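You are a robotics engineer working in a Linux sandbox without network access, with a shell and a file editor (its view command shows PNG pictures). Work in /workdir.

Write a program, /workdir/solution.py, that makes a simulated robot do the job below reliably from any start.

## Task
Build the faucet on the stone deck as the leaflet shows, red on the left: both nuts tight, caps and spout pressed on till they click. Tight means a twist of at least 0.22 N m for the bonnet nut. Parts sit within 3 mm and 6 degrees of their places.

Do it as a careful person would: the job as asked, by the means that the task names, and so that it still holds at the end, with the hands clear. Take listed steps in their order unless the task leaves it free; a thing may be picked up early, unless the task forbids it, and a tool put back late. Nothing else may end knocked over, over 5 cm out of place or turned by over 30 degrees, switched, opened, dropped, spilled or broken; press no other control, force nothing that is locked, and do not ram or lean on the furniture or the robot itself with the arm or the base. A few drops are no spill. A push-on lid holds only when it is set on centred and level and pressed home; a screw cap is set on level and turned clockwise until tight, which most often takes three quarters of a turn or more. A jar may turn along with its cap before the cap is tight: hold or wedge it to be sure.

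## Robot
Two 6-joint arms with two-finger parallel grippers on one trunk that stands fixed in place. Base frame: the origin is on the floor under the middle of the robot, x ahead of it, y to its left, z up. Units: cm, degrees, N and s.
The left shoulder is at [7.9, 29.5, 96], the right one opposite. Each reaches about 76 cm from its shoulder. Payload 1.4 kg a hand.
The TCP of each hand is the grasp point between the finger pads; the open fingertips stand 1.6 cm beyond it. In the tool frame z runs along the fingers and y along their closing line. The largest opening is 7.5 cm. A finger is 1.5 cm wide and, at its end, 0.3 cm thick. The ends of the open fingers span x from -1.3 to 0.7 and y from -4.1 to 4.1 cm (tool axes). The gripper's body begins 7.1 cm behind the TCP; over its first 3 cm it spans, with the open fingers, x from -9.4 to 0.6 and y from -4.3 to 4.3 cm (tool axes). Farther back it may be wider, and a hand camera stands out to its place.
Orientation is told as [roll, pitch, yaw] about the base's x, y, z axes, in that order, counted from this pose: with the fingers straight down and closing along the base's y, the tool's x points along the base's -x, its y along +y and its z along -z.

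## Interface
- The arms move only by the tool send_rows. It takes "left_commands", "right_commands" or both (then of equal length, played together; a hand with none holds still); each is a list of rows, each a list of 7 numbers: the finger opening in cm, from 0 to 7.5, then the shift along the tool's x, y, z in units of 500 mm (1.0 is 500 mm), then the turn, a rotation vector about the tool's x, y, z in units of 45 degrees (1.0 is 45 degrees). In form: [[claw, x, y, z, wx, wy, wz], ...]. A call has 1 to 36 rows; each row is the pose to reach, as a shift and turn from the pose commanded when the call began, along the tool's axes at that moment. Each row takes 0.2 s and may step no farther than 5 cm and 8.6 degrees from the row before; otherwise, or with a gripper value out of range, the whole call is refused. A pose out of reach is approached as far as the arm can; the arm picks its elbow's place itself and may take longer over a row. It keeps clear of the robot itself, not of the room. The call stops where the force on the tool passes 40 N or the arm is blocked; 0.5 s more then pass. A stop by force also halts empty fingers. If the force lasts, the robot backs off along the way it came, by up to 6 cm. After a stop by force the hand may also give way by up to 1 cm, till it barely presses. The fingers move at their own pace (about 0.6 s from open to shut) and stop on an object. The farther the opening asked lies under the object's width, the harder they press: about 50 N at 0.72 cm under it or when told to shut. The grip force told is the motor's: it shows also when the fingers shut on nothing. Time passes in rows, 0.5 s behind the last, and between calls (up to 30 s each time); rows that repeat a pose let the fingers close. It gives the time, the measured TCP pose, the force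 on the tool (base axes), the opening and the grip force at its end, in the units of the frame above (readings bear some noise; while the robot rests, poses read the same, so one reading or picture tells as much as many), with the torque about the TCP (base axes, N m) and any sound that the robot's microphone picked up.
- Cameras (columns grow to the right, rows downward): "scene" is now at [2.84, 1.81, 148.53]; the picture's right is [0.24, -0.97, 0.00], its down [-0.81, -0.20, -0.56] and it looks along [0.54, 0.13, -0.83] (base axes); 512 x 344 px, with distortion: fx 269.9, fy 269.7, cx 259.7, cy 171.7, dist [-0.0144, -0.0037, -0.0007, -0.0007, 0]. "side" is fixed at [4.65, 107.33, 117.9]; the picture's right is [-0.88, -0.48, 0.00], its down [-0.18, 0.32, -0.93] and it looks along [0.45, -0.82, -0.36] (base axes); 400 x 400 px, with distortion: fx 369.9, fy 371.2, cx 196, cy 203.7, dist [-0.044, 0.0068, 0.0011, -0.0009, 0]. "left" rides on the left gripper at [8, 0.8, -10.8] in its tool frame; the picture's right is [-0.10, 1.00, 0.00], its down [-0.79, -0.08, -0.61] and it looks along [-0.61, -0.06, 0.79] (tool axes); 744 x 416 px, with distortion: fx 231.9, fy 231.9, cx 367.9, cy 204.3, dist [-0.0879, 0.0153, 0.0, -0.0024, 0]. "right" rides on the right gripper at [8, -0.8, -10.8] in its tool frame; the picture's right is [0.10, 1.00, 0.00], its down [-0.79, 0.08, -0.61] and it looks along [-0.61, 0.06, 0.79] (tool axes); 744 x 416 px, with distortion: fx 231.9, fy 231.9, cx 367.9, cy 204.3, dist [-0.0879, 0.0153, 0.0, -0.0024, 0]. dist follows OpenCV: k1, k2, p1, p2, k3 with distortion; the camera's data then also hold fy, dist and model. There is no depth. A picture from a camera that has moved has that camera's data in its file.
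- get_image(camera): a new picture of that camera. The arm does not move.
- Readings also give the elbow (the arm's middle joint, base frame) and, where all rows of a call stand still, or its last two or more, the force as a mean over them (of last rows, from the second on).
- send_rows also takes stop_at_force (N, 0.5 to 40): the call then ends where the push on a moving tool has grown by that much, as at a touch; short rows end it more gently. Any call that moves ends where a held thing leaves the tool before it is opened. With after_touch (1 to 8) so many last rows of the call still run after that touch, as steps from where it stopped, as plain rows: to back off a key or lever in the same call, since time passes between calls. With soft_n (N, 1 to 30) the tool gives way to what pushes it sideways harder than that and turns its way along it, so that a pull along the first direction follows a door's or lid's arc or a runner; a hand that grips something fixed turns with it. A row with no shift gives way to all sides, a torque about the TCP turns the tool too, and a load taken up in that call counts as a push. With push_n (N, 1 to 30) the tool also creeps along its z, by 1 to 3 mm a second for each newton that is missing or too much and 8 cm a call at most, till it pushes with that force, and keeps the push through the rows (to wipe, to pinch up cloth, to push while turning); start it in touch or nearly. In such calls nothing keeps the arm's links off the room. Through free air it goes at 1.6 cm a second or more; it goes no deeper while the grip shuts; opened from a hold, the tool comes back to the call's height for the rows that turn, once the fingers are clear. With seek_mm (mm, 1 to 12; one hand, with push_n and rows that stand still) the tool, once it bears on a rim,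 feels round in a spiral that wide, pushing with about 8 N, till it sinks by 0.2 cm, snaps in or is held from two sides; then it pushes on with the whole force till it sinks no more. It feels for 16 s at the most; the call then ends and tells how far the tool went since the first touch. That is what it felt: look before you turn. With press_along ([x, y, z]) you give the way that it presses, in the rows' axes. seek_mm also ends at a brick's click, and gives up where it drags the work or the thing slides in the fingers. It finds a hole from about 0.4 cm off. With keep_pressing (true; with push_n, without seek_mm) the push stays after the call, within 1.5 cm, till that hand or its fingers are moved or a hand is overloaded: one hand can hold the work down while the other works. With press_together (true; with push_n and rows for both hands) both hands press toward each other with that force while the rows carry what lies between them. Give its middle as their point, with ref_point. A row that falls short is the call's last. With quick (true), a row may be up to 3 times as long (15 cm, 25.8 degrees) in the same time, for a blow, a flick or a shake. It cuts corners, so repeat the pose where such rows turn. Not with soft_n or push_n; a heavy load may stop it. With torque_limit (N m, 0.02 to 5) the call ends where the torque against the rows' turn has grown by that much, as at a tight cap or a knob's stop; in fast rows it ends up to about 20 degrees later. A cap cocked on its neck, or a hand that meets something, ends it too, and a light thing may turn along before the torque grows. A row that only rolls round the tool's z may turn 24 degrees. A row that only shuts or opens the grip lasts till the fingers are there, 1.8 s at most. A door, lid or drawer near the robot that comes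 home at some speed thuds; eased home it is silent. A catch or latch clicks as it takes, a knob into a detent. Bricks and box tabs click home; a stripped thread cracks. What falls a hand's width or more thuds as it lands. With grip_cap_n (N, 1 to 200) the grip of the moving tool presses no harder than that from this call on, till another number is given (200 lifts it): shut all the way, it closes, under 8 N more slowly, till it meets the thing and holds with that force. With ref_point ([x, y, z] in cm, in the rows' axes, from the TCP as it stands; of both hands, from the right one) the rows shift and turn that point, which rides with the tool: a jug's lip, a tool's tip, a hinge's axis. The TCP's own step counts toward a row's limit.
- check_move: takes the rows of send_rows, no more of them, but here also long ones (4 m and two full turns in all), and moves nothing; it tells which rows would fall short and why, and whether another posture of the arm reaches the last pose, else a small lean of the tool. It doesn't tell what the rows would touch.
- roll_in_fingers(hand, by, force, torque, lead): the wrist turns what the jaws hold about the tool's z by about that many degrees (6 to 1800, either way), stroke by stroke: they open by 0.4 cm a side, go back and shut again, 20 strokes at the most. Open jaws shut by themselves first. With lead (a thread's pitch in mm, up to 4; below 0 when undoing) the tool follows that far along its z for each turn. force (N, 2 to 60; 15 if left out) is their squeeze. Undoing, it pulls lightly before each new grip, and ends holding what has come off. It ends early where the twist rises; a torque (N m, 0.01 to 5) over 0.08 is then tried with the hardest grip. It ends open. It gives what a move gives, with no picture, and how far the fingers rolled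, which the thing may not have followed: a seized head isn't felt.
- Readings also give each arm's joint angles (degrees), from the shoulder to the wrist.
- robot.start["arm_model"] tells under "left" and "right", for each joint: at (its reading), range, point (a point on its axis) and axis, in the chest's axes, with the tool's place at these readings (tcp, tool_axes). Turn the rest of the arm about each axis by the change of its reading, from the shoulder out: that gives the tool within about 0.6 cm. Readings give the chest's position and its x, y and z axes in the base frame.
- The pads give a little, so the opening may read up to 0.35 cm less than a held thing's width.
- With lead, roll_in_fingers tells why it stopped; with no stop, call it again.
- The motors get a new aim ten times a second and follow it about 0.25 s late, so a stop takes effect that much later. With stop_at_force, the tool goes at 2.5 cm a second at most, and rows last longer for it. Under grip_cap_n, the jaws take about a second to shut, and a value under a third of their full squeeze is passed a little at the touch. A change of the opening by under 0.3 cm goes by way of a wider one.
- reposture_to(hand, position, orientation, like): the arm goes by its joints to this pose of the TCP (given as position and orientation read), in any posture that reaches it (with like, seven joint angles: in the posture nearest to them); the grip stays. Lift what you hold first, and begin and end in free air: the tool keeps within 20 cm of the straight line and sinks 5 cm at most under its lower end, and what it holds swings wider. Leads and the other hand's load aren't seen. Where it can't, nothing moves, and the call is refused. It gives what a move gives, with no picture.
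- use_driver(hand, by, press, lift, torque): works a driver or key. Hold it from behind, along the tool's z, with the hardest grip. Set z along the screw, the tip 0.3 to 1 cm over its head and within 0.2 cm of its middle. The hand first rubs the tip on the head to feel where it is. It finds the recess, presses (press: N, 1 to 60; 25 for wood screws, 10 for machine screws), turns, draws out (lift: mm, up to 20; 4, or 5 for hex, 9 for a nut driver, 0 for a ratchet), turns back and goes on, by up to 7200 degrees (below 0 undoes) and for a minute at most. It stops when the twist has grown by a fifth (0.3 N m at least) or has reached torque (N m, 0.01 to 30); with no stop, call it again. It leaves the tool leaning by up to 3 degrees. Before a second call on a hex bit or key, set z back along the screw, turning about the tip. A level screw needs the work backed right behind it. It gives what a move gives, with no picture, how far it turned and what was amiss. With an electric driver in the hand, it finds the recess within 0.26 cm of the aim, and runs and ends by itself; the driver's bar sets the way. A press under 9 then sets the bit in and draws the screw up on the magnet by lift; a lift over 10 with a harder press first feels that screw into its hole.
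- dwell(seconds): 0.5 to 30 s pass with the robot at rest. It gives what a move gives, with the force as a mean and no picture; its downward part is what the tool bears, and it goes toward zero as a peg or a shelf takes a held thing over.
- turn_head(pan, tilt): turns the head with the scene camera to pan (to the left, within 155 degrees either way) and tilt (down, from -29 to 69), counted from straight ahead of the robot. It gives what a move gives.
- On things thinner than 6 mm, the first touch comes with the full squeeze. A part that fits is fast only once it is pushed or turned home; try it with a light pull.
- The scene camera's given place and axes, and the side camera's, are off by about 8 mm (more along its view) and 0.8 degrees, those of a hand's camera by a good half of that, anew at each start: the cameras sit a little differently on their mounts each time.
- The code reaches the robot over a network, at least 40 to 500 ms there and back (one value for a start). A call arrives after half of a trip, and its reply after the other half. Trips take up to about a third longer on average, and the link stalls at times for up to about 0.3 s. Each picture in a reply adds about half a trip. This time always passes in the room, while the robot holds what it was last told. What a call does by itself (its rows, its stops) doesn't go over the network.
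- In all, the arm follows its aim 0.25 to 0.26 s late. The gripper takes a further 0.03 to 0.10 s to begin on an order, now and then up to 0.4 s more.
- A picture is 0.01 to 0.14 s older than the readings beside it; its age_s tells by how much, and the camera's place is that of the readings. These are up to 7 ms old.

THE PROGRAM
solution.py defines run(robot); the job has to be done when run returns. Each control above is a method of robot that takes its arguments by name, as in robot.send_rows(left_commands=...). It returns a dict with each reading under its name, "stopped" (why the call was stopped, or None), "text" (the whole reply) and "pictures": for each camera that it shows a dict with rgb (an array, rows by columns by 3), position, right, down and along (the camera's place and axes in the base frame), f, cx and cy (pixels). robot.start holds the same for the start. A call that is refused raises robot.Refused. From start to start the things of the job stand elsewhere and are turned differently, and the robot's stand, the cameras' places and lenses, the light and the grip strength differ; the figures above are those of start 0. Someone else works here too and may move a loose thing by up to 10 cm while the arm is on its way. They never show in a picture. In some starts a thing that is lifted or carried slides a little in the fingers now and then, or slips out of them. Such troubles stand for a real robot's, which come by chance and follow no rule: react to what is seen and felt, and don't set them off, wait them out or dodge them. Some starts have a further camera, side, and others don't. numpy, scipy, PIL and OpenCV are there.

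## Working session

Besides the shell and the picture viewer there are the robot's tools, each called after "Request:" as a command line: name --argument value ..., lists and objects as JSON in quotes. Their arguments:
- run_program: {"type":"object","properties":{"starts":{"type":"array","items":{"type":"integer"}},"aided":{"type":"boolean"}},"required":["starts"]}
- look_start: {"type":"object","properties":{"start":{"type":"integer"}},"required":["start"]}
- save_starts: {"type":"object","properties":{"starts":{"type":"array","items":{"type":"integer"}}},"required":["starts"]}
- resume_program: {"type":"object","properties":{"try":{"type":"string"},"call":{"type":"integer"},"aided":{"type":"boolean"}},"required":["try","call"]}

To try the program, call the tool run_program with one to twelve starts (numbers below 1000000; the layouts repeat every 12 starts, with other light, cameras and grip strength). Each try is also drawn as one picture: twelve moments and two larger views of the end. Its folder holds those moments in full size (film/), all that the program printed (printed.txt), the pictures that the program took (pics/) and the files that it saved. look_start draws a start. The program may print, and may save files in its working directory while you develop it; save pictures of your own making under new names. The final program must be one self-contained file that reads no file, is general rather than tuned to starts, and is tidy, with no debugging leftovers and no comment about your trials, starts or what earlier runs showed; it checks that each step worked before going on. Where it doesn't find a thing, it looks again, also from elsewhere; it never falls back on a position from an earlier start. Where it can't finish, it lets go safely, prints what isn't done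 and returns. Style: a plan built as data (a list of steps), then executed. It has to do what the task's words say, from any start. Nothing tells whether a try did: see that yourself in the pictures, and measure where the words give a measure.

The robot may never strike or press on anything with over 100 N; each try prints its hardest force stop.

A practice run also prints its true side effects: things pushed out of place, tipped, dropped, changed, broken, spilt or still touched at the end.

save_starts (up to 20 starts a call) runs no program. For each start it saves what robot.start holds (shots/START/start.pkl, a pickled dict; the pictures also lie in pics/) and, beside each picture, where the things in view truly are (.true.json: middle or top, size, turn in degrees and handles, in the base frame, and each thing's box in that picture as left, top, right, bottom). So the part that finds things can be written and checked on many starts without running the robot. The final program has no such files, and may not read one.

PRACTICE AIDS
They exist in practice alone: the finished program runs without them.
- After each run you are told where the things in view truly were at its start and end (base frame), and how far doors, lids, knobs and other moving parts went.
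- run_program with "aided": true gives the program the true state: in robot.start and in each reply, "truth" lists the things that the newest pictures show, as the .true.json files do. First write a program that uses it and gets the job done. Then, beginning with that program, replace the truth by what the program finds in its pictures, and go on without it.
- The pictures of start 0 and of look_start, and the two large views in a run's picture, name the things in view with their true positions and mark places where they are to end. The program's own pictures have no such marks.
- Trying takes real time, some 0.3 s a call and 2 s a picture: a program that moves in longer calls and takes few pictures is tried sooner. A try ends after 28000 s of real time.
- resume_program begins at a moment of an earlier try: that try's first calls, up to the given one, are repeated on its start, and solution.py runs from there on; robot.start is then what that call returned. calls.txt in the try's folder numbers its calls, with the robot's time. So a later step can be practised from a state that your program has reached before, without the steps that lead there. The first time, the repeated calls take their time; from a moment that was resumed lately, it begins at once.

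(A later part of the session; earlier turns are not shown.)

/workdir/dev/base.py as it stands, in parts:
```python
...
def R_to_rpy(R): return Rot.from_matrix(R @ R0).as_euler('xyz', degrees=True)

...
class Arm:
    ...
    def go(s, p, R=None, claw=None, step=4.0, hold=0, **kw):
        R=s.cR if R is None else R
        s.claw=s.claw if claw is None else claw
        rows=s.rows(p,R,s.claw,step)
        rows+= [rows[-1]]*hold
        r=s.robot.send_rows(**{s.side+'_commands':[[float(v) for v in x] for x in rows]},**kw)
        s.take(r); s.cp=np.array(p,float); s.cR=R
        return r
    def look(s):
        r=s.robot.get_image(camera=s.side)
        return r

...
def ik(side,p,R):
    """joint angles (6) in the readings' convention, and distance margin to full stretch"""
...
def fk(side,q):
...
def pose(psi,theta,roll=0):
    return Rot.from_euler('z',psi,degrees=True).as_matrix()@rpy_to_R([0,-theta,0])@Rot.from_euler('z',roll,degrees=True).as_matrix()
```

Request:
run_program --starts '[1]'

```text
start 1: the program ran to its end; ended at 67 s after 72 calls; force stops 0; side effects: none; picture: runs/005_start1/film.png
truly, at the start (base frame, cm): faucet deck middle [61.8, 14.6, 80.2], turned -91.0 degrees; red cartridge middle [49.0, 19.3, 77.9], turned -17.0 degrees; tall handle base middle [45.8, 32.9, 76.3], turned -19.0 degrees; cross handle middle [49.2, 44.5, 75.5], turned -125.0 degrees; blue cartridge middle [47.7, 3.7, 77.9], turned -67.0 degrees; tall handle base middle [76.0, -6.3, 76.3], turned 151.0 degrees; cross handle middle [41.4, 19.1, 75.1], turned -104.0 degrees; spout gasket middle [63.6, 56.0, 75.5], turned -91.0 degrees; low spout base middle [41.6, 59.6, 75.4], turned 157.0 degrees; lift rod middle [50.5, -22.5, 79.1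], turned -90.0 degrees; bonnet nut middle [56.9, 44.6, 75.3], turned -91.0 degrees; red index cap middle [54.3, 60.1, 75.1], turned 142.0 degrees; bonnet nut middle [52.6, -12.7, 75.3], turned -31.0 degrees; blue index cap middle [44.6, -21.9, 75.1], turned 35.0 degrees; gooseneck spout middle [62.3, -22.0, 81.4], turned -90.0 degrees; white rod cap middle [43.5, -37.3, 75.1], turned -94.0 degrees
truly, at the end (base frame, cm): faucet deck middle [61.8, 14.6, 80.2], turned -91.0 degrees; red cartridge middle [49.0, 19.3, 77.9], turned -17.0 degrees; tall handle base middle [45.8, 32.9, 76.3], turned -19.0 degrees; cross handle middle [49.2, 44.5, 75.5], turned -125.0 degrees; blue cartridge middle [47.7, 3.7, 77.9], turned -67.0 degrees; tall handle base middle [76.0, -6.3, 76.3], turned 151.0 degrees; cross handle middle [41.4, 19.1, 75.1], turned -104.0 degrees; spout gasket middle [63.6, 56.0, 75.5], turned -91.0 degrees; low spout base middle [41.6, 59.6, 75.4], turned 157.0 degrees; lift rod middle [50.5, -22.5, 79.1], turned -90.0 degrees; bonnet nut middle [56.9, 44.6, 75.3], turned -91.0 degrees; red index cap middle [54.3, 60.1, 75.1], turned 142.0 degrees; bonnet nut middle [52.6, -12.7, 75.3], turned -31.0 degrees; blue index cap middle [44.6, -21.9, 75.1], turned 35.0 degrees; gooseneck spout middle [62.3, -22.0, 81.4], turned -90.0 degrees; white rod cap middle [43.5, -37.3, 75.1], turned -94.0 degrees
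.18  0.16 -0.17] dq [-0.06 -0.06  0.29  0.24  0.41  0.5 ] F [ 6.1 -1.1  2.1] 44.6 
[58.   22.   95.75] err [-0.29  0.09 -0.18] dq [ 0.06 -0.01  0.11  0.65  0.51  0.57] F [ 5.4 -0.6  2.7] 45.5 
[58.  22.  95.5] err [-0.25  0.13 -0.17] dq [ 0.    0.08 -0.06  0.73  0.47  0.53] F [ 4.6 -0.8  3.2] 46.3 
[58.   22.   95.25] err [-0.28  0.05 -0.19] dq [0.09 0.04 0.06 0.66 0.47 0.52] F [4.8 0.6 2.2] 47.1 
[58. 22. 95.] err [-0.24  0.08 -0.11] dq [ 0.06  0.13 -0.26  0.89  0.51  0.58] F [ 4.6 -1.2  2.5] 48.0 
[58.   22.   94.75] err [-0.2   0.13 -0.03] dq [-0.01  0.11 -0.37  0.93  0.46  0.52] F [3.9 0.  1.4] 48.8 
[58.  22.  94.5] err [-0.28  0.06 -0.13] dq [ 0.08  0.03 -0.07  0.8   0.46  0.51] F [ 6.5 -0.7  2.1] 49.7 
[58.   22.   94.25] err [-0.28  0.11 -0.12] dq [ 0.03  0.01 -0.05  0.8   0.49  0.55] F [ 3.  -1.   1.4] 50.5 
[58. 22. 94.] err [-0.11  0.17  0.12] dq [-0.08  0.1  -0.63  0.99  0.4   0.48] F [1.6 0.4 2.4] 51.5 
[58.   22.   93.75] err [-0.19  0.18  0.06] dq [-0.07  0.09 -0.56  1.13  0.42  0.47] F [ 2.9 -0.4  2.8] 52.4 
[58.  22.  93.5] err [-0.18  0.12  0.09] dq [-0.    0.03 -0.49  1.02  0.45  0.54] F [ 0.7 -0.8  3. ] 53.2 
[58. 22. 95.] err [0.42 0.   0.23] dq [ 0.03  0.14 -0.37 -0.72  0.42  0.49] F [-5.4  0.3 -2.4] 54.1 
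big
[63. 22. 95.] err [0.35 0.05 0.19] dq [ 0.01 -0.11  0.15 -1.    0.51  0.65] F [-11.2   0.8  -3.5] 55.2 
[58. 22. 95.] err [-0.42  0.19 -0.07] dq [-0.11  0.58 -1.44  2.56  0.13  0.12] F [ 6.3 -1.   1.5] 56.2 
[50. 22. 95.] err [-0.33  0.   -0.07] dq [-0.04  0.77 -1.57  2.65 -0.46 -0.55] F [ 4.9 -0.3 -0.3] 57.3 
[58. 22. 95.] err [0.59 0.1  0.54] dq [-0.15 -0.47  0.32 -1.79  0.28  0.5 ] F [-6.6 -0.6 -1.6] 58.3 
[58. 30. 95.] err [ 0.22  0.51 -0.01] dq [-0.31  0.26 -0.31 -0.3   1.03  1.03] F [-2.9 -0.1 -4.1] 59.4 
[58. 22. 95.] err [-0.51  0.07 -0.27] dq [-0.29 -0.39  0.9   0.45 -1.25 -1.3 ] F [-3.9  0.4 -2.1] 60.4 
[58. 14. 95.] err [ 0.15 -0.19  0.41] dq [-0.04 -0.42  0.15 -0.65 -0.82 -0.79] F [-9.8  2.8 -2.6] 61.5 
[58. 22. 95.] err [ 0.01  0.   -0.69] dq [ 0.2   1.22 -0.86  0.76  0.95  1.17] F [10.  -1.5  2.1] 62.7 
[ 58.  22. 101.] err [ 0.95 -0.05  0.3 ] dq [ 0.02 -0.12  0.55 -2.89  0.54  0.67] F [-8.8  1.6 -1.4] 63.7 
[58. 22. 95.] err [-0.68  0.23 -0.85] dq [-0.05  0.82 -0.38  2.13  0.47  0.63] F [ 8.1 -1.1  0.6] 64.8 
[58. 22. 91.] err [-0.57  0.1   0.02] dq [ 0.07  0.15 -1.    2.61  0.46  0.61] F [-0.6 -0.4  2.2] 65.6 
[58. 22. 95.] err [ 0.8  -0.03 -0.22] dq [ 0.02  0.55  0.25 -2.36  0.52  0.61] F [ 1.3 -0.9 -3. ] 66.5
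```

```bash
cd /workdir; ls runs; cat runs/005*/printed.txt
```

```text
002_start1
003_start5
004_start1
005_start1
[58. 22. 95.] err [-0.41  0.19 -0.02] dq [-0.31 -0.14 -0.1   1.23 -0.77 -0.91] F [-7.3  0.2 -2.2] 2.8 
[58. 22. 95.] err [-0.21  0.18  0.03] dq [-0.29 -0.05 -0.2   0.82 -0.6  -0.69] F [-7.9  1.9 -1.6] 3.7 
[58. 22. 95.] err [-0.2   0.18  0.03] dq [-0.3  -0.02 -0.24  0.83 -0.6  -0.7 ] F [-7.1  1.8 -0.3] 5.5 
axis 0
[58.25 22.   95.  ] err [-0.13  0.05  0.11] dq [-0.13 -0.12 -0.15  0.52 -0.44 -0.53] F [-9.3  2.  -2.8] 6.3 
[58.5 22.  95. ] err [0.   0.   0.18] dq [-0.12 -0.16 -0.08  0.09 -0.53 -0.58] F [-10.1   1.2  -2.3] 7.2 
[58.75 22.   95.  ] err [ 0.04 -0.09  0.16] dq [ 0.   -0.35  0.4  -0.52 -0.4  -0.45] F [-10.    1.6  -2.7] 8.0 
[59. 22. 95.] err [ 0.14 -0.09  0.24] dq [-0.02 -0.29  0.21 -0.58 -0.43 -0.46] F [-10.3   0.9  -2.9] 8.8 
[59.25 22.   95.  ] err [ 0.14 -0.06  0.19] dq [-0.04 -0.31  0.36 -0.72 -0.39 -0.39] F [-10.3   0.5  -3.1] 9.7 
[59.5 22.  95. ] err [ 0.2  -0.09  0.25] dq [-0.02 -0.24  0.15 -0.68 -0.39 -0.37] F [-10.7   1.7  -2.1] 10.5 
[59.25 22.   95.  ] err [-0.07 -0.05 -0.31] dq [-0.03  0.19  0.27 -0.11 -0.41 -0.38] F [10.3 -0.4  1.3] 11.4 
[59. 22. 95.] err [-0.15 -0.07 -0.33] dq [ 0.02  0.3   0.01  0.33 -0.35 -0.36] F [10.4 -0.8  2.1] 12.2 
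[58.75 22.   95.  ] err [-0.14 -0.03 -0.3 ] dq [-0.06  0.54 -0.53  0.85 -0.47 -0.44] F [11.  -0.8  2. ] 13.1 
[58.5 22.  95. ] err [-0.08 -0.03 -0.4 ] dq [-0.06  0.81 -0.77  0.92 -0.46 -0.45] F [11.1 -1.7  2.1] 13.9 
[58.25 22.   95.  ] err [-0.15 -0.03 -0.33] dq [-0.05  0.71 -0.81  1.15 -0.45 -0.45] F [10.  -0.6  1.5] 14.8 
[58. 22. 95.] err [-0.18  0.   -0.37] dq [-0.08  0.62 -0.56  1.   -0.46 -0.47] F [10.7 -0.8  1.4] 15.6 
[57.75 22.   95.  ] err [-0.21  0.02 -0.35] dq [-0.1   0.53 -0.46  0.99 -0.48 -0.49] F [10.1 -0.2  1.3] 16.4 
[57.5 22.  95. ] err [-0.27 -0.01 -0.47] dq [-0.05  0.39  0.04  0.62 -0.45 -0.45] F [10.2 -0.3  1.1] 17.3 
[57.25 22.   95.  ] err [-0.25  0.06 -0.44] dq [-0.14  0.42 -0.06  0.71 -0.5  -0.52] F [ 9.7 -0.6  1.3] 18.1 
[57. 22. 95.] err [-0.25  0.02 -0.35] dq [-0.1   0.42 -0.27  0.91 -0.47 -0.48] F [ 9.6 -0.1  1.3] 19.0 
[56.75 22.   95.  ] err [-0.21  0.   -0.38] dq [-0.08  0.43 -0.18  0.7  -0.48 -0.46] F [10.3 -0.5  1.8] 19.8 
[56.5 22.  95. ] err [-0.18  0.05 -0.34] dq [-0.15  0.48 -0.34  0.82 -0.52 -0.52] F [ 9.8 -1.3  1.3] 20.7 
[58. 22. 95.] err [0.24 0.04 0.24] dq [-0.17 -0.38  0.47 -1.06 -0.38 -0.31] F [-8.2  0.7 -1.1] 21.6 
axis 1
[58.   22.25 95.  ] err [ 0.15 -0.04  0.25] dq [-0.05 -0.19 -0.03 -0.36 -0.25 -0.08] F [-9.9  1.7 -2.4] 22.4 
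[58.  22.5 95. ] err [ 0.18 -0.03  0.26] dq [-0.04 -0.12 -0.15 -0.32 -0.13  0.09] F [-5.4  0.4 -2.1] 23.3 
[58.   22.75 95.  ] err [0.22 0.01 0.26] dq [-0.06 -0.05 -0.27 -0.29  0.03  0.33] F [-6.5  0.2 -2. ] 24.1 
[58. 23. 95.] err [0.14 0.   0.1 ] dq [ 0.02  0.03 -0.15 -0.21  0.28  0.61] F [ 3.3 -0.9  2.2] 24.9 
[58.   23.25 95.  ] err [ 0.14 -0.06  0.1 ] dq [ 0.11  0.04 -0.17 -0.22  0.38  0.77] F [ 2.  -1.3  0.9] 25.8 
[58.  23.5 95. ] err [ 0.07  0.04 -0.06] dq [ 0.04  0.13 -0.05 -0.13  0.48  0.7 ] F [ 0.2 -0.9 -0.6] 26.6 
[58.   23.25 95.  ] err [ 0.02  0.01 -0.11] dq [ 0.07  0.12  0.03 -0.09  0.39  0.54] F [ 6.  -0.4  1.5] 27.5 
[58. 23. 95.] err [-0.02  0.07 -0.12] dq [-0.03  0.01  0.22 -0.16  0.22  0.3 ] F [-3.3  1.4 -2. ] 28.3 
[58.   22.75 95.  ] err [-0.04  0.09 -0.11] dq [-0.09 -0.03  0.26 -0.13  0.02  0.  ] F [-4.8  1.1 -2.8] 29.2 
[58.  22.5 95. ] err [0.03 0.04 0.05] dq [-0.05 -0.14  0.19 -0.24 -0.07 -0.19] F [-7.8  0.7 -2.3] 30.0 
[58.   22.25 95.  ] err [0.03 0.05 0.05] dq [-0.09 -0.13  0.18 -0.22 -0.2  -0.39] F [-8.   2.1 -2.4] 30.9 
[58. 22. 95.] err [0.17 0.   0.15] dq [-0.09 -0.04 -0.07 -0.35 -0.35 -0.53] F [-10.4   2.8  -2.7] 31.7 
[58.   21.75 95.  ] err [ 0.1  -0.04  0.16] dq [-0.09 -0.19  0.14 -0.4  -0.49 -0.45] F [-5.1  1.9 -1.1] 32.5 
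[58.  21.5 95. ] err [0.12 0.01 0.14] dq [-0.15 -0.16  0.14 -0.43 -0.52 -0.5 ] F [-10.2   1.5  -1.6] 33.4 
[58.   21.25 95.  ] err [0.1  0.08 0.16] dq [-0.23 -0.24  0.22 -0.43 -0.57 -0.57] F [-4.4  1.3 -0.7] 34.2 
[58. 21. 95.] err [0.09 0.02 0.19] dq [-0.14 -0.26  0.18 -0.38 -0.47 -0.57] F [-8.   1.5 -1.1] 35.1 
[58.   20.75 95.  ] err [0.1  0.01 0.2 ] dq [-0.13 -0.33  0.32 -0.55 -0.47 -0.56] F [-9.5  1.6 -1.6] 35.9 
[58.  20.5 95. ] err [ 0.02 -0.07  0.19] dq [-0.01 -0.41  0.42 -0.49 -0.39 -0.47] F [1.2 0.5 1.9] 36.9 
[58. 22. 95.] err [-0.05  0.01 -0.27] dq [ 0.08  0.05  0.46 -0.36  0.48  0.8 ] F [ 6.8 -0.7  1.8] 37.7 
axis 2
[58.   22.   95.25] err [-0.03  0.15 -0.45] dq [-0.07  0.05  0.88 -0.76  0.44  0.59] F [ 0.5  0.6 -3.1] 38.6 
[58.  22.  95.5] err [ 0.07  0.08 -0.4 ] dq [ 0.01  0.01  0.94 -1.1   0.5   0.59] F [-1.5  0.1 -3. ] 39.4 
[58.   22.   95.75] err [ 0.11  0.12 -0.3 ] dq [-0.05 -0.01  0.79 -1.02  0.45  0.55] F [-1.6  0.6 -3. ] 40.4 
[58. 22. 96.] err [ 0.14  0.16 -0.25] dq [-0.1   0.05  0.58 -0.87  0.42  0.51] F [-3.8  1.  -4. ] 41.2 
[58.   22.   96.25] err [ 0.11  0.16 -0.25] dq [-0.1  -0.04  0.72 -0.92  0.43  0.51] F [-2.5  0.  -3.1] 42.1 
[58.  22.  96.5] err [ 0.1   0.17 -0.25] dq [-0.11 -0.08  0.79 -0.95  0.42  0.5 ] F [-3.8 -0.1 -3.4] 42.9 
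[58.   22.   96.25] err [ 0.    0.18 -0.05] dq [-0.1  -0.12  0.31 -0.23  0.44  0.5 ] F [ 6.7 -1.2  2.2] 43.8 
[58. 22. 96.] err [-0.18  0.16 -0.17] dq [-0.06 -0.06  0.29  0.24  0.41  0.5 ] F [ 6.1 -1.1  2.1] 44.6 
[58.   22.   95.75] err [-0.29  0.09 -0.18] dq [ 0.06 -0.01  0.11  0.65  0.51  0.57] F [ 5.4 -0.6  2.7] 45.5 
[58.  22.  95.5] err [-0.25  0.13 -0.17] dq [ 0.    0.08 -0.06  0.73  0.47  0.53] F [ 4.6 -0.8  3.2] 46.3 
[58.   22.   95.25] err [-0.28  0.05 -0.19] dq [0.09 0.04 0.06 0.66 0.47 0.52] F [4.8 0.6 2.2] 47.1 
[58. 22. 95.] err [-0.24  0.08 -0.11] dq [ 0.06  0.13 -0.26  0.89  0.51  0.58] F [ 4.6 -1.2  2.5] 48.0 
[58.   22.   94.75] err [-0.2   0.13 -0.03] dq [-0.01  0.11 -0.37  0.93  0.46  0.52] F [3.9 0.  1.4] 48.8 
[58.  22.  94.5] err [-0.28  0.06 -0.13] dq [ 0.08  0.03 -0.07  0.8   0.46  0.51] F [ 6.5 -0.7  2.1] 49.7 
[58.   22.   94.25] err [-0.28  0.11 -0.12] dq [ 0.03  0.01 -0.05  0.8   0.49  0.55] F [ 3.  -1.   1.4] 50.5 
[58. 22. 94.] err [-0.11  0.17  0.12] dq [-0.08  0.1  -0.63  0.99  0.4   0.48] F [1.6 0.4 2.4] 51.5 
[58.   22.   93.75] err [-0.19  0.18  0.06] dq [-0.07  0.09 -0.56  1.13  0.42  0.47] F [ 2.9 -0.4  2.8] 52.4 
[58.  22.  93.5] err [-0.18  0.12  0.09] dq [-0.    0.03 -0.49  1.02  0.45  0.54] F [ 0.7 -0.8  3. ] 53.2 
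[58. 22. 95.] err [0.42 0.   0.23] dq [ 0.03  0.14 -0.37 -0.72  0.42  0.49] F [-5.4  0.3 -2.4] 54.1 
big
[63. 22. 95.] err [0.35 0.05 0.19] dq [ 0.01 -0.11  0.15 -1.    0.51  0.65] F [-11.2   0.8  -3.5] 55.2 
[58. 22. 95.] err [-0.42  0.19 -0.07] dq [-0.11  0.58 -1.44  2.56  0.13  0.12] F [ 6.3 -1.   1.5] 56.2 
[50. 22. 95.] err [-0.33  0.   -0.07] dq [-0.04  0.77 -1.57  2.65 -0.46 -0.55] F [ 4.9 -0.3 -0.3] 57.3 
[58. 22. 95.] err [0.59 0.1  0.54] dq [-0.15 -0.47  0.32 -1.79  0.28  0.5 ] F [-6.6 -0.6 -1.6] 58.3 
[58. 30. 95.] err [ 0.22  0.51 -0.01] dq [-0.31  0.26 -0.31 -0.3   1.03  1.03] F [-2.9 -0.1 -4.1] 59.4 
[58. 22. 95.] err [-0.51  0.07 -0.27] dq [-0.29 -0.39  0.9   0.45 -1.25 -1.3 ] F [-3.9  0.4 -2.1] 60.4 
[58. 14. 95.] err [ 0.15 -0.19  0.41] dq [-0.04 -0.42  0.15 -0.65 -0.82 -0.79] F [-9.8  2.8 -2.6] 61.5 
[58. 22. 95.] err [ 0.01  0.   -0.69] dq [ 0.2   1.22 -0.86  0.76  0.95  1.17] F [10.  -1.5  2.1] 62.7 
[ 58.  22. 101.] err [ 0.95 -0.05  0.3 ] dq [ 0.02 -0.12  0.55 -2.89  0.54  0.67] F [-8.8  1.6 -1.4] 63.7 
[58. 22. 95.] err [-0.68  0.23 -0.85] dq [-0.05  0.82 -0.38  2.13  0.47  0.63] F [ 8.1 -1.1  0.6] 64.8 
[58. 22. 91.] err [-0.57  0.1   0.02] dq [ 0.07  0.15 -1.    2.61  0.46  0.61] F [-0.6 -0.4  2.2] 65.6 
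[58. 22. 95.] err [ 0.8  -0.03 -0.22] dq [ 0.02  0.55  0.25 -2.36  0.52  0.61] F [ 1.3 -0.9 -3. ] 66.5 
```

```bash
cd /workdir; ls runs/005*; cat >> dev/base.py <<'EOF'
def jac(side,q):
    p,R=fk(side,q); J=np.zeros((6,6))
    for i in range(6):
        d=np.zeros(6); d[i]=1e-3; p2,R2=fk(side,q+d)
        J[:3,i]=(p2-p)/1e-3; J[3:,i]=Rot.from_matrix(R2@R.T).as_rotvec(degrees=True)/1e-3
    return J   # cm/deg, deg/deg
EOF
cat > dev/a1.py <<'EOF'
import sys; sys.path.insert(0,'dev')
from base import *
np.set_printoptions(precision=2,suppress=True,linewidth=200)
import glob
log=pickle.load(open(glob.glob('runs/005*/**/fric.pkl',recursive=True)[0],'rb'))
D=[];T=[]
for cp,cR,p,R,F,Tq,t in log:
    q=ik('left',p,R)[0]; dq=q-ik('left',cp,cR)[0]; J=jac('left',q)
    tau=J[:3].T@F*0.01*180/np.pi+J[3:].T@Tq
    D.append(dq);T.append(tau)
D=np.array(D);T=np.array(T)
for i in range(0,len(D),2): print(D[i],T[i])
for j in range(6):
    k=np.polyfit(D[:,j],T[:,j],1); print(j,k,k[0]*57.3,np.corrcoef(D[:,j],T[:,j])[0,1])
EOF
python3 dev/a1.py
```

```text
calls.txt
film
film.png
fric.pkl
pics
printed.txt
solution.py
[-0.31 -0.14 -0.1   1.23 -0.77 -0.91] [ 0.57  1.27  2.5   1.93 -0.21  0.  ]
[-0.3  -0.02 -0.24  0.83 -0.6  -0.7 ] [-0.32  0.28  1.8   1.71  0.07 -0.03]
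[-0.12 -0.16 -0.08  0.09 -0.53 -0.58] [ 0.27  1.24  3.04  2.47 -0.15  0.02]
[-0.02 -0.29  0.21 -0.58 -0.43 -0.46] [ 0.44  1.47  3.16  2.48 -0.19  0.03]
[-0.02 -0.24  0.15 -0.68 -0.39 -0.37] [ 0.02  1.06  2.92  2.49 -0.04 -0.01]
[ 0.02  0.3   0.01  0.33 -0.35 -0.36] [-0.33 -1.15 -2.96 -2.46  0.07 -0.15]
[-0.06  0.81 -0.77  0.92 -0.46 -0.45] [ 0.06 -1.13 -3.14 -2.62 -0.02 -0.1 ]
[-0.08  0.62 -0.56  1.   -0.46 -0.47] [-0.33 -0.79 -2.86 -2.47  0.09 -0.18]
[-0.05  0.39  0.04  0.62 -0.45 -0.45] [-0.59 -0.6  -2.64 -2.28  0.17 -0.14]
[-0.1   0.42 -0.27  0.91 -0.47 -0.48] [-0.63 -0.7  -2.62 -2.19  0.17 -0.17]
[-0.15  0.48 -0.34  0.82 -0.52 -0.52] [-0.03 -0.68 -2.71 -2.25 -0.03 -0.1 ]
[-0.05 -0.19 -0.03 -0.36 -0.25 -0.08] [-0.1   1.22  3.02  2.39 -0.01  0.04]
[-0.06 -0.05 -0.27 -0.29  0.03  0.33] [ 0.33  0.96  2.06  1.54 -0.1   0.09]
[ 0.11  0.04 -0.17 -0.22  0.38  0.77] [ 0.45 -0.5  -0.83 -0.59 -0.1   0.09]
[ 0.07  0.12  0.03 -0.09  0.39  0.54] [-0.27 -0.85 -1.92 -1.51  0.12 -0.01]
[-0.09 -0.03  0.26 -0.13  0.02  0.  ] [-0.22  1.4   2.03  1.3   0.09 -0.02]
[-0.09 -0.13  0.18 -0.22 -0.2  -0.39] [-0.46  1.24  2.65  2.01  0.14 -0.01]
[-0.09 -0.19  0.14 -0.4  -0.49 -0.45] [-0.5   0.54  1.52  1.23  0.14 -0.09]
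[-0.23 -0.24  0.22 -0.43 -0.57 -0.57] [-0.19  0.34  1.21  1.02  0.01 -0.08]
[-0.13 -0.33  0.32 -0.55 -0.47 -0.56] [ 0.14  0.8   2.63  2.21 -0.07 -0.05]
[ 0.08  0.05  0.46 -0.36  0.48  0.8 ] [-0.27 -0.98 -2.17 -1.68  0.09  0.04]
[ 0.01  0.01  0.94 -1.1   0.5   0.59] [-0.    1.45  1.32  0.56  0.02  0.07]
[-0.1   0.05  0.58 -0.87  0.42  0.51] [-0.34  1.98  2.21  1.21  0.15  0.09]
[-0.11 -0.08  0.79 -0.95  0.42  0.5 ] [ 0.26  1.66  1.95  1.13 -0.04  0.11]
[-0.06 -0.06  0.29  0.24  0.41  0.5 ] [-0.01 -1.01 -2.02 -1.53  0.04  0.06]
[ 0.    0.08 -0.06  0.73  0.47  0.53] [ 0.   -1.55 -2.06 -1.27  0.01  0.03]
[ 0.06  0.13 -0.26  0.89  0.51  0.58] [ 0.22 -1.21 -1.84 -1.2  -0.04  0.02]
[ 0.08  0.03 -0.07  0.8   0.46  0.51] [-0.18 -1.05 -2.14 -1.56  0.11 -0.04]
[-0.08  0.1  -0.63  0.99  0.4   0.48] [-0.42 -1.18 -1.14 -0.52  0.16  0.03]
[-0.    0.03 -0.49  1.02  0.45  0.54] [ 0.34 -1.45 -1.16 -0.39 -0.11  0.04]
[ 0.01 -0.11  0.15 -1.    0.51  0.65] [ 0.36  1.93  3.05  2.72 -0.07  0.12]
[-0.04  0.77 -1.57  2.65 -0.46 -0.55] [-0.17  0.2  -1.06 -0.95  0.06 -0.11]
[-0.31  0.26 -0.31 -0.3   1.03  1.03] [-0.04  1.99  2.    0.95  0.05  0.1 ]
[-0.04 -0.42  0.15 -0.65 -0.82 -0.79] [ 0.25  1.35  2.97  2.44 -0.1  -0.1 ]
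[ 0.02 -0.12  0.55 -2.89  0.54  0.67] [-0.26  0.15  1.8   2.    0.12  0.11]
[ 0.07  0.15 -1.    2.61  0.46  0.61] [ 0.16 -1.01 -0.55 -0.02 -0.    0.08]
0 [-0.08 -0.07] -4.322487138919451 -0.022341444955095196
1 [-1.56  0.29] -89.35764685646063 -0.4695549904345131
2 [2.06 0.22] 118.1090615921036 0.4486708457153088
3 [-0.93  0.21] -53.11341912410209 -0.5276278333530487
4 [0.04 0.03] 2.0588786212072363 0.15829791093025072
5 [ 0.11 -0.01] 6.086612830369787 0.6970251908301752
```

```bash
cd /workdir; cat dev/base.py > solution.py; cat >> solution.py <<'EOF'

def run(robot):
    np.set_printoptions(precision=2,suppress=True,linewidth=200)
    A={s:Arm(robot,s) for s in ('left','right')}; log=[]
    def shot(side,p,psi,th,name,claw=7.5,direct=False):
        a=A[side]; R=pose(psi,th); q,m=ik(side,p,R)
        if m<0.3: print(name,'unreachable',m); return
        if not direct:
            up=a.cp.copy(); up[2]=max(up[2],91)
            if ik(side,up,a.cR)[1]>0.2: a.go(up)
            p1=np.array(p,float); p1[2]=max(p1[2],91)
            while ik(side,p1,R)[1]<0.3: p1[:2]-=0.5*R[:2,2]
            a.go(p1,R,claw)
        r=a.go(p,R,claw,hold=2); g=a.look(); pic=g['pictures'][side]
        log.append((name,side,a.p,a.R,a.q,pic,g['truth'])); print(name,a.p,R_to_rpy(a.R),r['stopped'])
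    shot('left',[49,19.3,81.5],-15,40,'cart')
    shot('left',[45.8,32.9,81],-20,25,'tall')
    shot('left',[49.2,44.5,79.5],30,25,'cross')
    shot('left',[56.9,44.6,79],15,30,'nut')
    shot('left',[62,55.5,79],25,40,'gasket')
    shot('left',[54.3,60.1,78.5],32,30,'redcap')
    shot('left',[41.6,59.6,79],40,30,'low')
    shot('left',[61.9,24.8,86],-5,45,'valveL')
    shot('left',[61.8,14.6,89],-15,45,'shank')
    shot('left',[61.6,4.4,86],-25,50,'valveR')
    shot('left',[55,15,96],-15,15,'deck')
    shot('left',[55,15,96],-15,15,'deck3',claw=3.0,direct=True)
    shot('left',[55,15,96],-15,15,'deck0',claw=0.0,direct=True)
    shot('right',[43.5,-37.3,78.5],-10,30,'white')
    shot('right',[44.6,-21.9,78.5],12,30,'bluecap')
    shot('right',[49,-23,86.5],12,30,'rod')
    shot('right',[56,-29,88],50,25,'spout')
    shot('right',[47.7,3.7,81.5],38,40,'bluecart')
    pickle.dump(log,open('log.pkl','wb'))
EOF
```

```text
(no output)
```

Request:
run_program --starts '[1]' --aided true

```text
start 1: the program ran to its end; ended at 70 s after 60 calls; force stops 0; side effects: none; picture: runs/006_start1/film.png
truly, at the start (base frame, cm): faucet deck middle [61.8, 14.6, 80.2], turned -91.0 degrees; red cartridge middle [49.0, 19.3, 77.9], turned -17.0 degrees; tall handle base middle [45.8, 32.9, 76.3], turned -19.0 degrees; cross handle middle [49.2, 44.5, 75.5], turned -125.0 degrees; blue cartridge middle [47.7, 3.7, 77.9], turned -67.0 degrees; tall handle base middle [76.0, -6.3, 76.3], turned 151.0 degrees; cross handle middle [41.4, 19.1, 75.1], turned -104.0 degrees; spout gasket middle [63.6, 56.0, 75.5], turned -91.0 degrees; low spout base middle [41.6, 59.6, 75.4], turned 157.0 degrees; lift rod middle [50.5, -22.5, 79.1], turned -90.0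 degrees; bonnet nut middle [56.9, 44.6, 75.3], turned -91.0 degrees; red index cap middle [54.3, 60.1, 75.1], turned 142.0 degrees; bonnet nut middle [52.6, -12.7, 75.3], turned -31.0 degrees; blue index cap middle [44.6, -21.9, 75.1], turned 35.0 degrees; gooseneck spout middle [62.3, -22.0, 81.4], turned -90.0 degrees; white rod cap middle [43.5, -37.3, 75.1], turned -94.0 degrees
truly, at the end (base frame, cm): faucet deck middle [61.8, 14.6, 80.2], turned -91.0 degrees; red cartridge middle [49.0, 19.3, 77.9], turned -17.0 degrees; tall handle base middle [45.8, 32.9, 76.3], turned -19.0 degrees; cross handle middle [49.2, 44.5, 75.5], turned -125.0 degrees; blue cartridge middle [47.7, 3.7, 77.9], turned -67.0 degrees; tall handle base middle [76.0, -6.3, 76.3], turned 151.0 degrees; cross handle middle [41.4, 19.1, 75.1], turned -104.0 degrees; spout gasket middle [63.6, 56.0, 75.5], turned -91.0 degrees; low spout base middle [41.6, 59.6, 75.4], turned 157.0 degrees; lift rod middle [50.5, -22.5, 79.1], turned -90.0 degrees; bonnet nut middle [56.9, 44.6, 75.3], turned -91.0 degrees; red index cap middle [54.3, 60.1, 75.1], turned 142.0 degrees; bonnet nut middle [52.6, -12.7, 75.3], turned -31.0 degrees; blue index cap middle [44.6, -21.9, 75.1], turned 35.0 degrees; gooseneck spout middle [62.3, -22.0, 81.4], turned -90.0 degrees; white rod cap middle [37.8, -39.0, 75.1], turned -94.0 degrees
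cart [48.79 19.28 81.47] [  0.2 -39.5 -15.6] None
tall [45.6  32.62 81.13] [  0.  -24.6 -19.4] None
cross [49.03 44.4  79.59] [ -0.1 -24.7  29.3] None
nut [56.84 44.45 79.35] [  0.  -29.9  15.6] None
gasket [61.93 55.56 79.25] [  0.1 -39.8  24.4] None
redcap [54.02 60.31 78.35] [  0.1 -29.7  32. ] None
low [41.43 59.46 79.16] [  0.2 -29.7  39.4] None
valveL [61.74 25.05 86.1 ] [ -0.4 -44.7  -4.3] None
shank [61.52 14.56 89.16] [ -0.4 -44.6 -14.5] None
valveR [61.45  4.72 85.93] [ -0.2 -49.6 -24.2] None
deck unreachable -1.5538179093479556
deck3 unreachable -1.5538179093479556
deck0 unreachable -1.5538179093479556
white [ 43.45 -37.19  78.44] [  0.1 -29.5  -9.4] None
bluecap [ 44.22 -22.03  78.8 ] [  0.2 -29.8  12.3] None
rod [ 48.71 -23.08  86.82] [ -0.1 -29.8  11.4] None
spout [ 55.68 -28.99  88.29] [  0.1 -24.5  49.6] None
bluecart [48.22 -1.15 81.72] [ -0.2 -37.5  40.6] None
```

```bash
cd /workdir; cat > dev/a2.py <<'EOF'
import sys; sys.path.insert(0,'dev')
from base import *
log=pickle.load(open('runs/006_start1/log.pkl','rb'))
tiles=[]
for name,side,p,R,q,pic,tr in log:
    im=pic['rgb'][::-1,::-1,::-1]
    t=cv2.resize(im[170:370,276:476],None,fx=2.5,fy=2.5,interpolation=cv2.INTER_CUBIC); cv2.putText(t,name,(5,20),0,0.7,(0,255,0),2); tiles.append(t)
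while len(tiles)%6: tiles.append(tiles[0]*0)
for k in range(len(tiles)//6):
    cv2.imwrite(f'v/p{k}.png',np.vstack([np.hstack(tiles[6*k+3*i:6*k+3*i+3]) for i in range(2)]))
EOF
python3 dev/a2.py
```

```text
(no output)
```

View /workdir/v/p0.png

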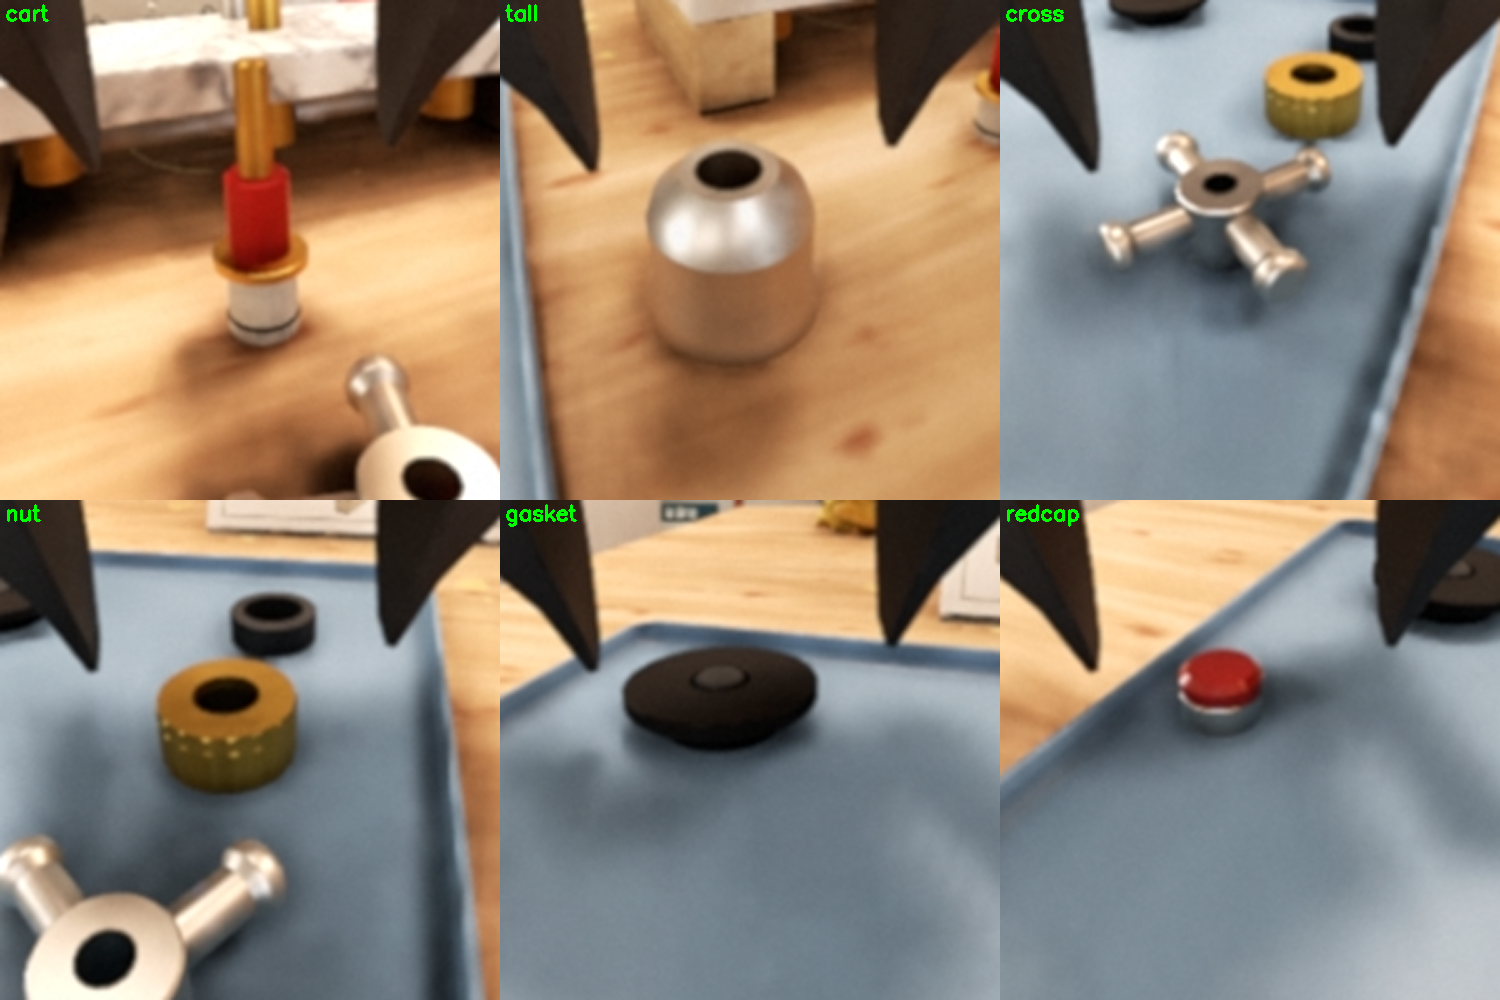

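View /workdir/v/p1.png

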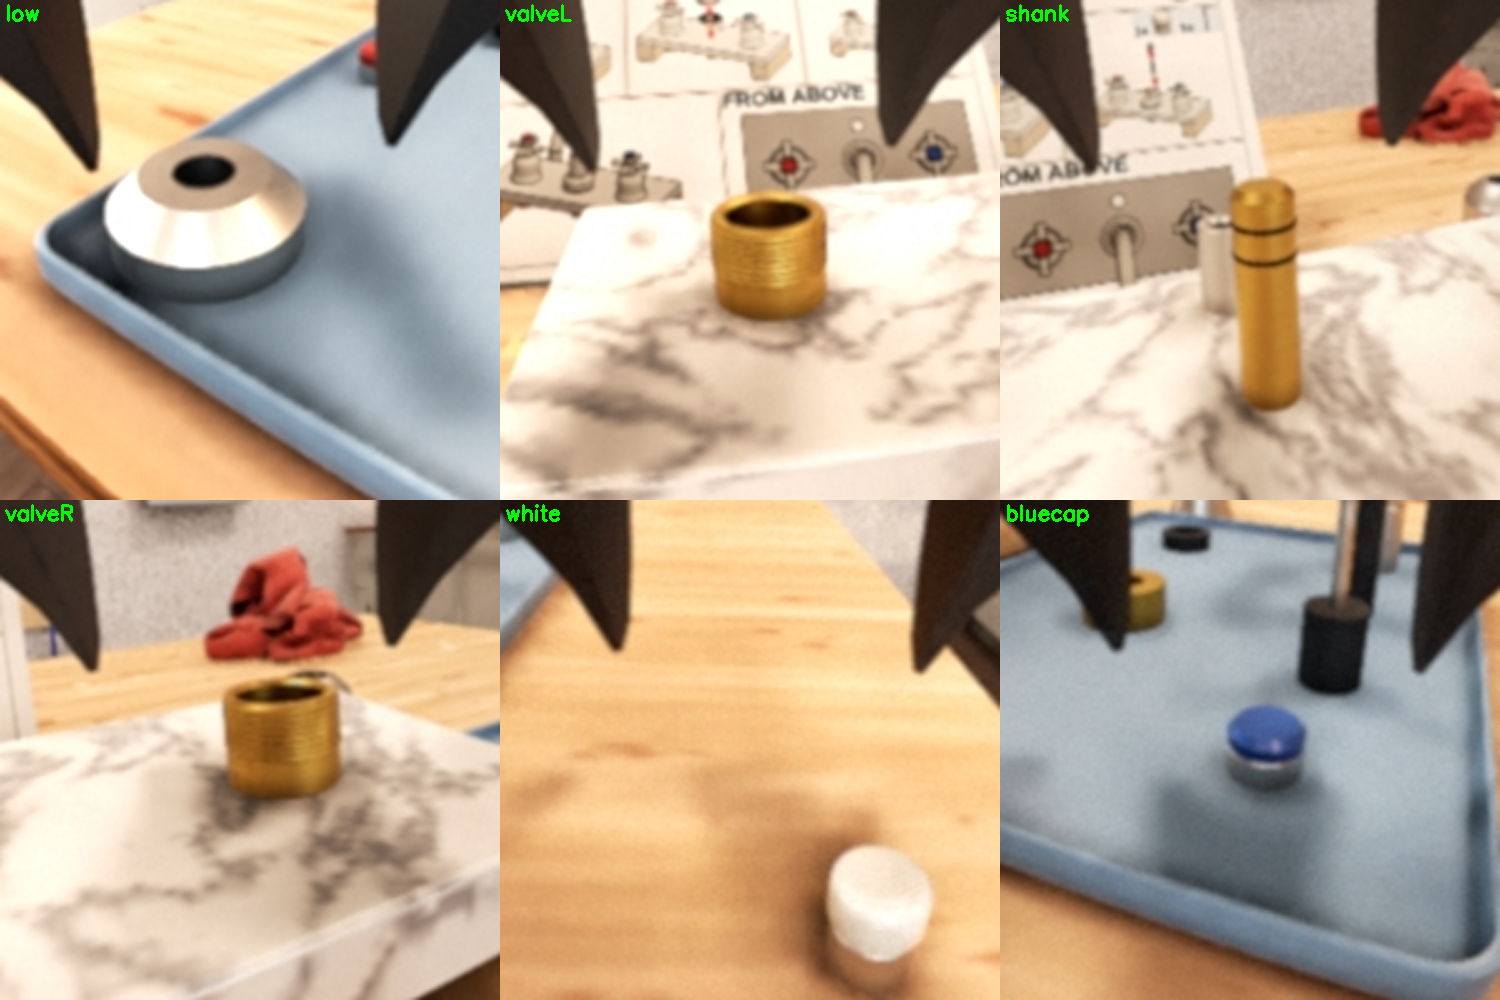

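View /workdir/v/p2.png

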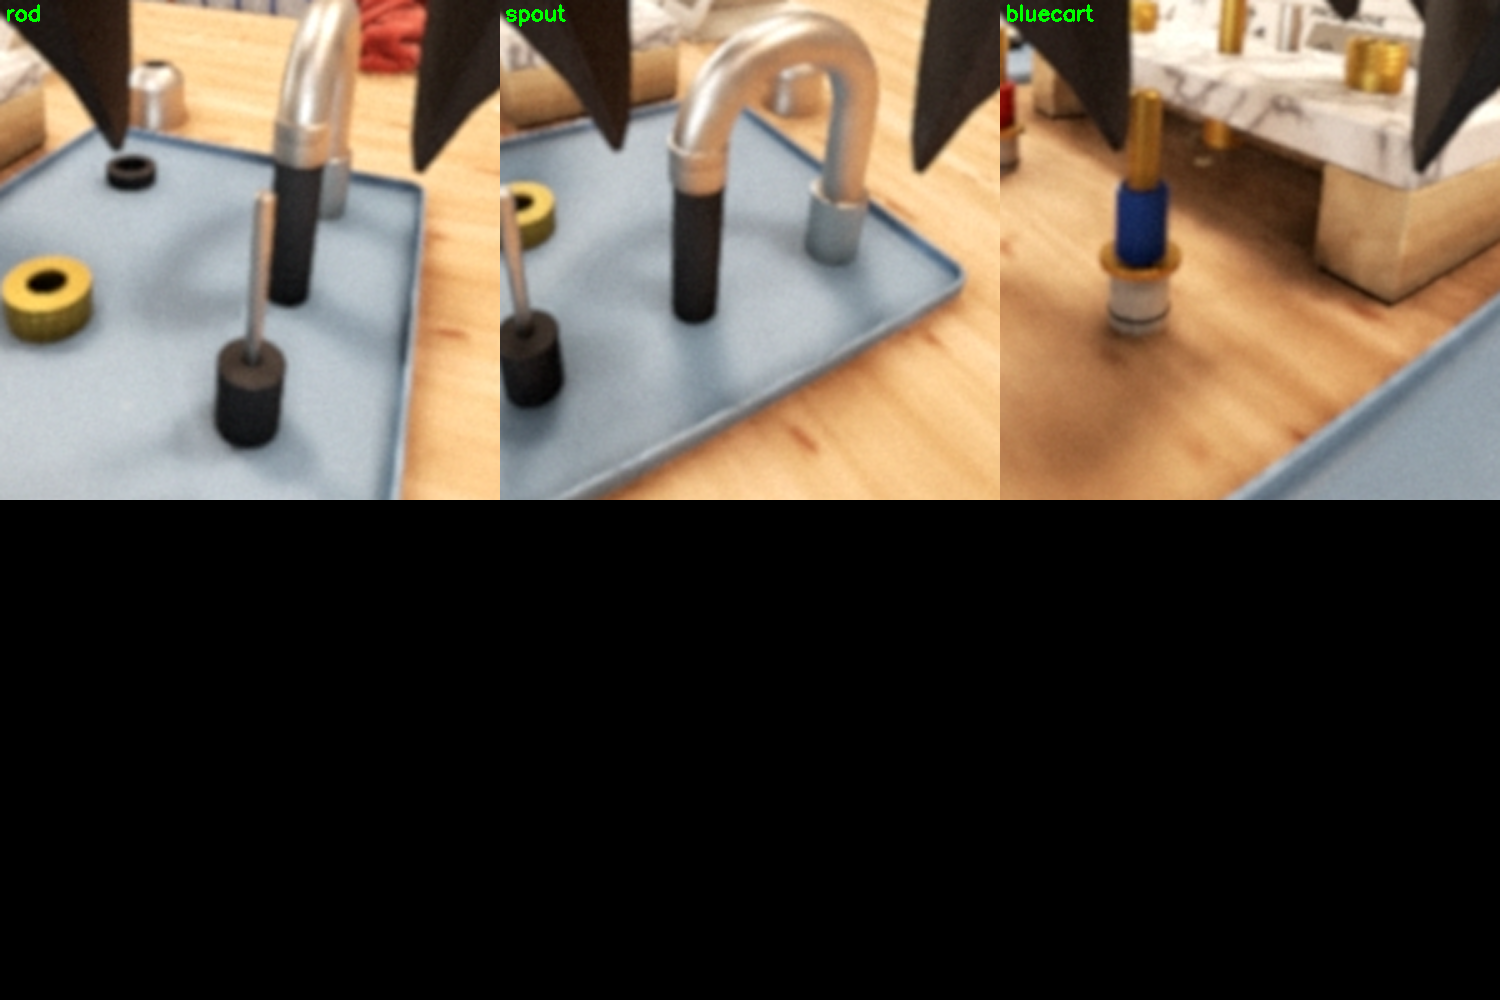

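```bash
cd /workdir; cat > dev/a3.py <<'EOF'
import sys; sys.path.insert(0,'dev')
from base import *
# rectified side views: warp the picture onto a vertical plane through the part's axis, with a cm grid
log=pickle.load(open('runs/006_start1/log.pkl','rb'))
pos={'cart':(49,19.3,74),'tall':(45.8,32.9,74),'valveL':(61.9,24.8,80),'shank':(61.8,14.6,80),'valveR':(61.6,4.4,80)}
for name,side,p,R,q,pic,tr in log:
    if name in('valveL','shank','valveR'):
        cv2.imwrite(f'v/{name}.png',cv2.resize(pic['rgb'][::-1,::-1,::-1][120:400],None,fx=2,fy=2,interpolation=cv2.INTER_CUBIC))
im=np.vstack([cv2.imread(f'v/{n}.png') for n in ('valveL','shank')]); cv2.imwrite('v/a.png',im)
EOF
python3 dev/a3.py
```

```text
(no output)
```

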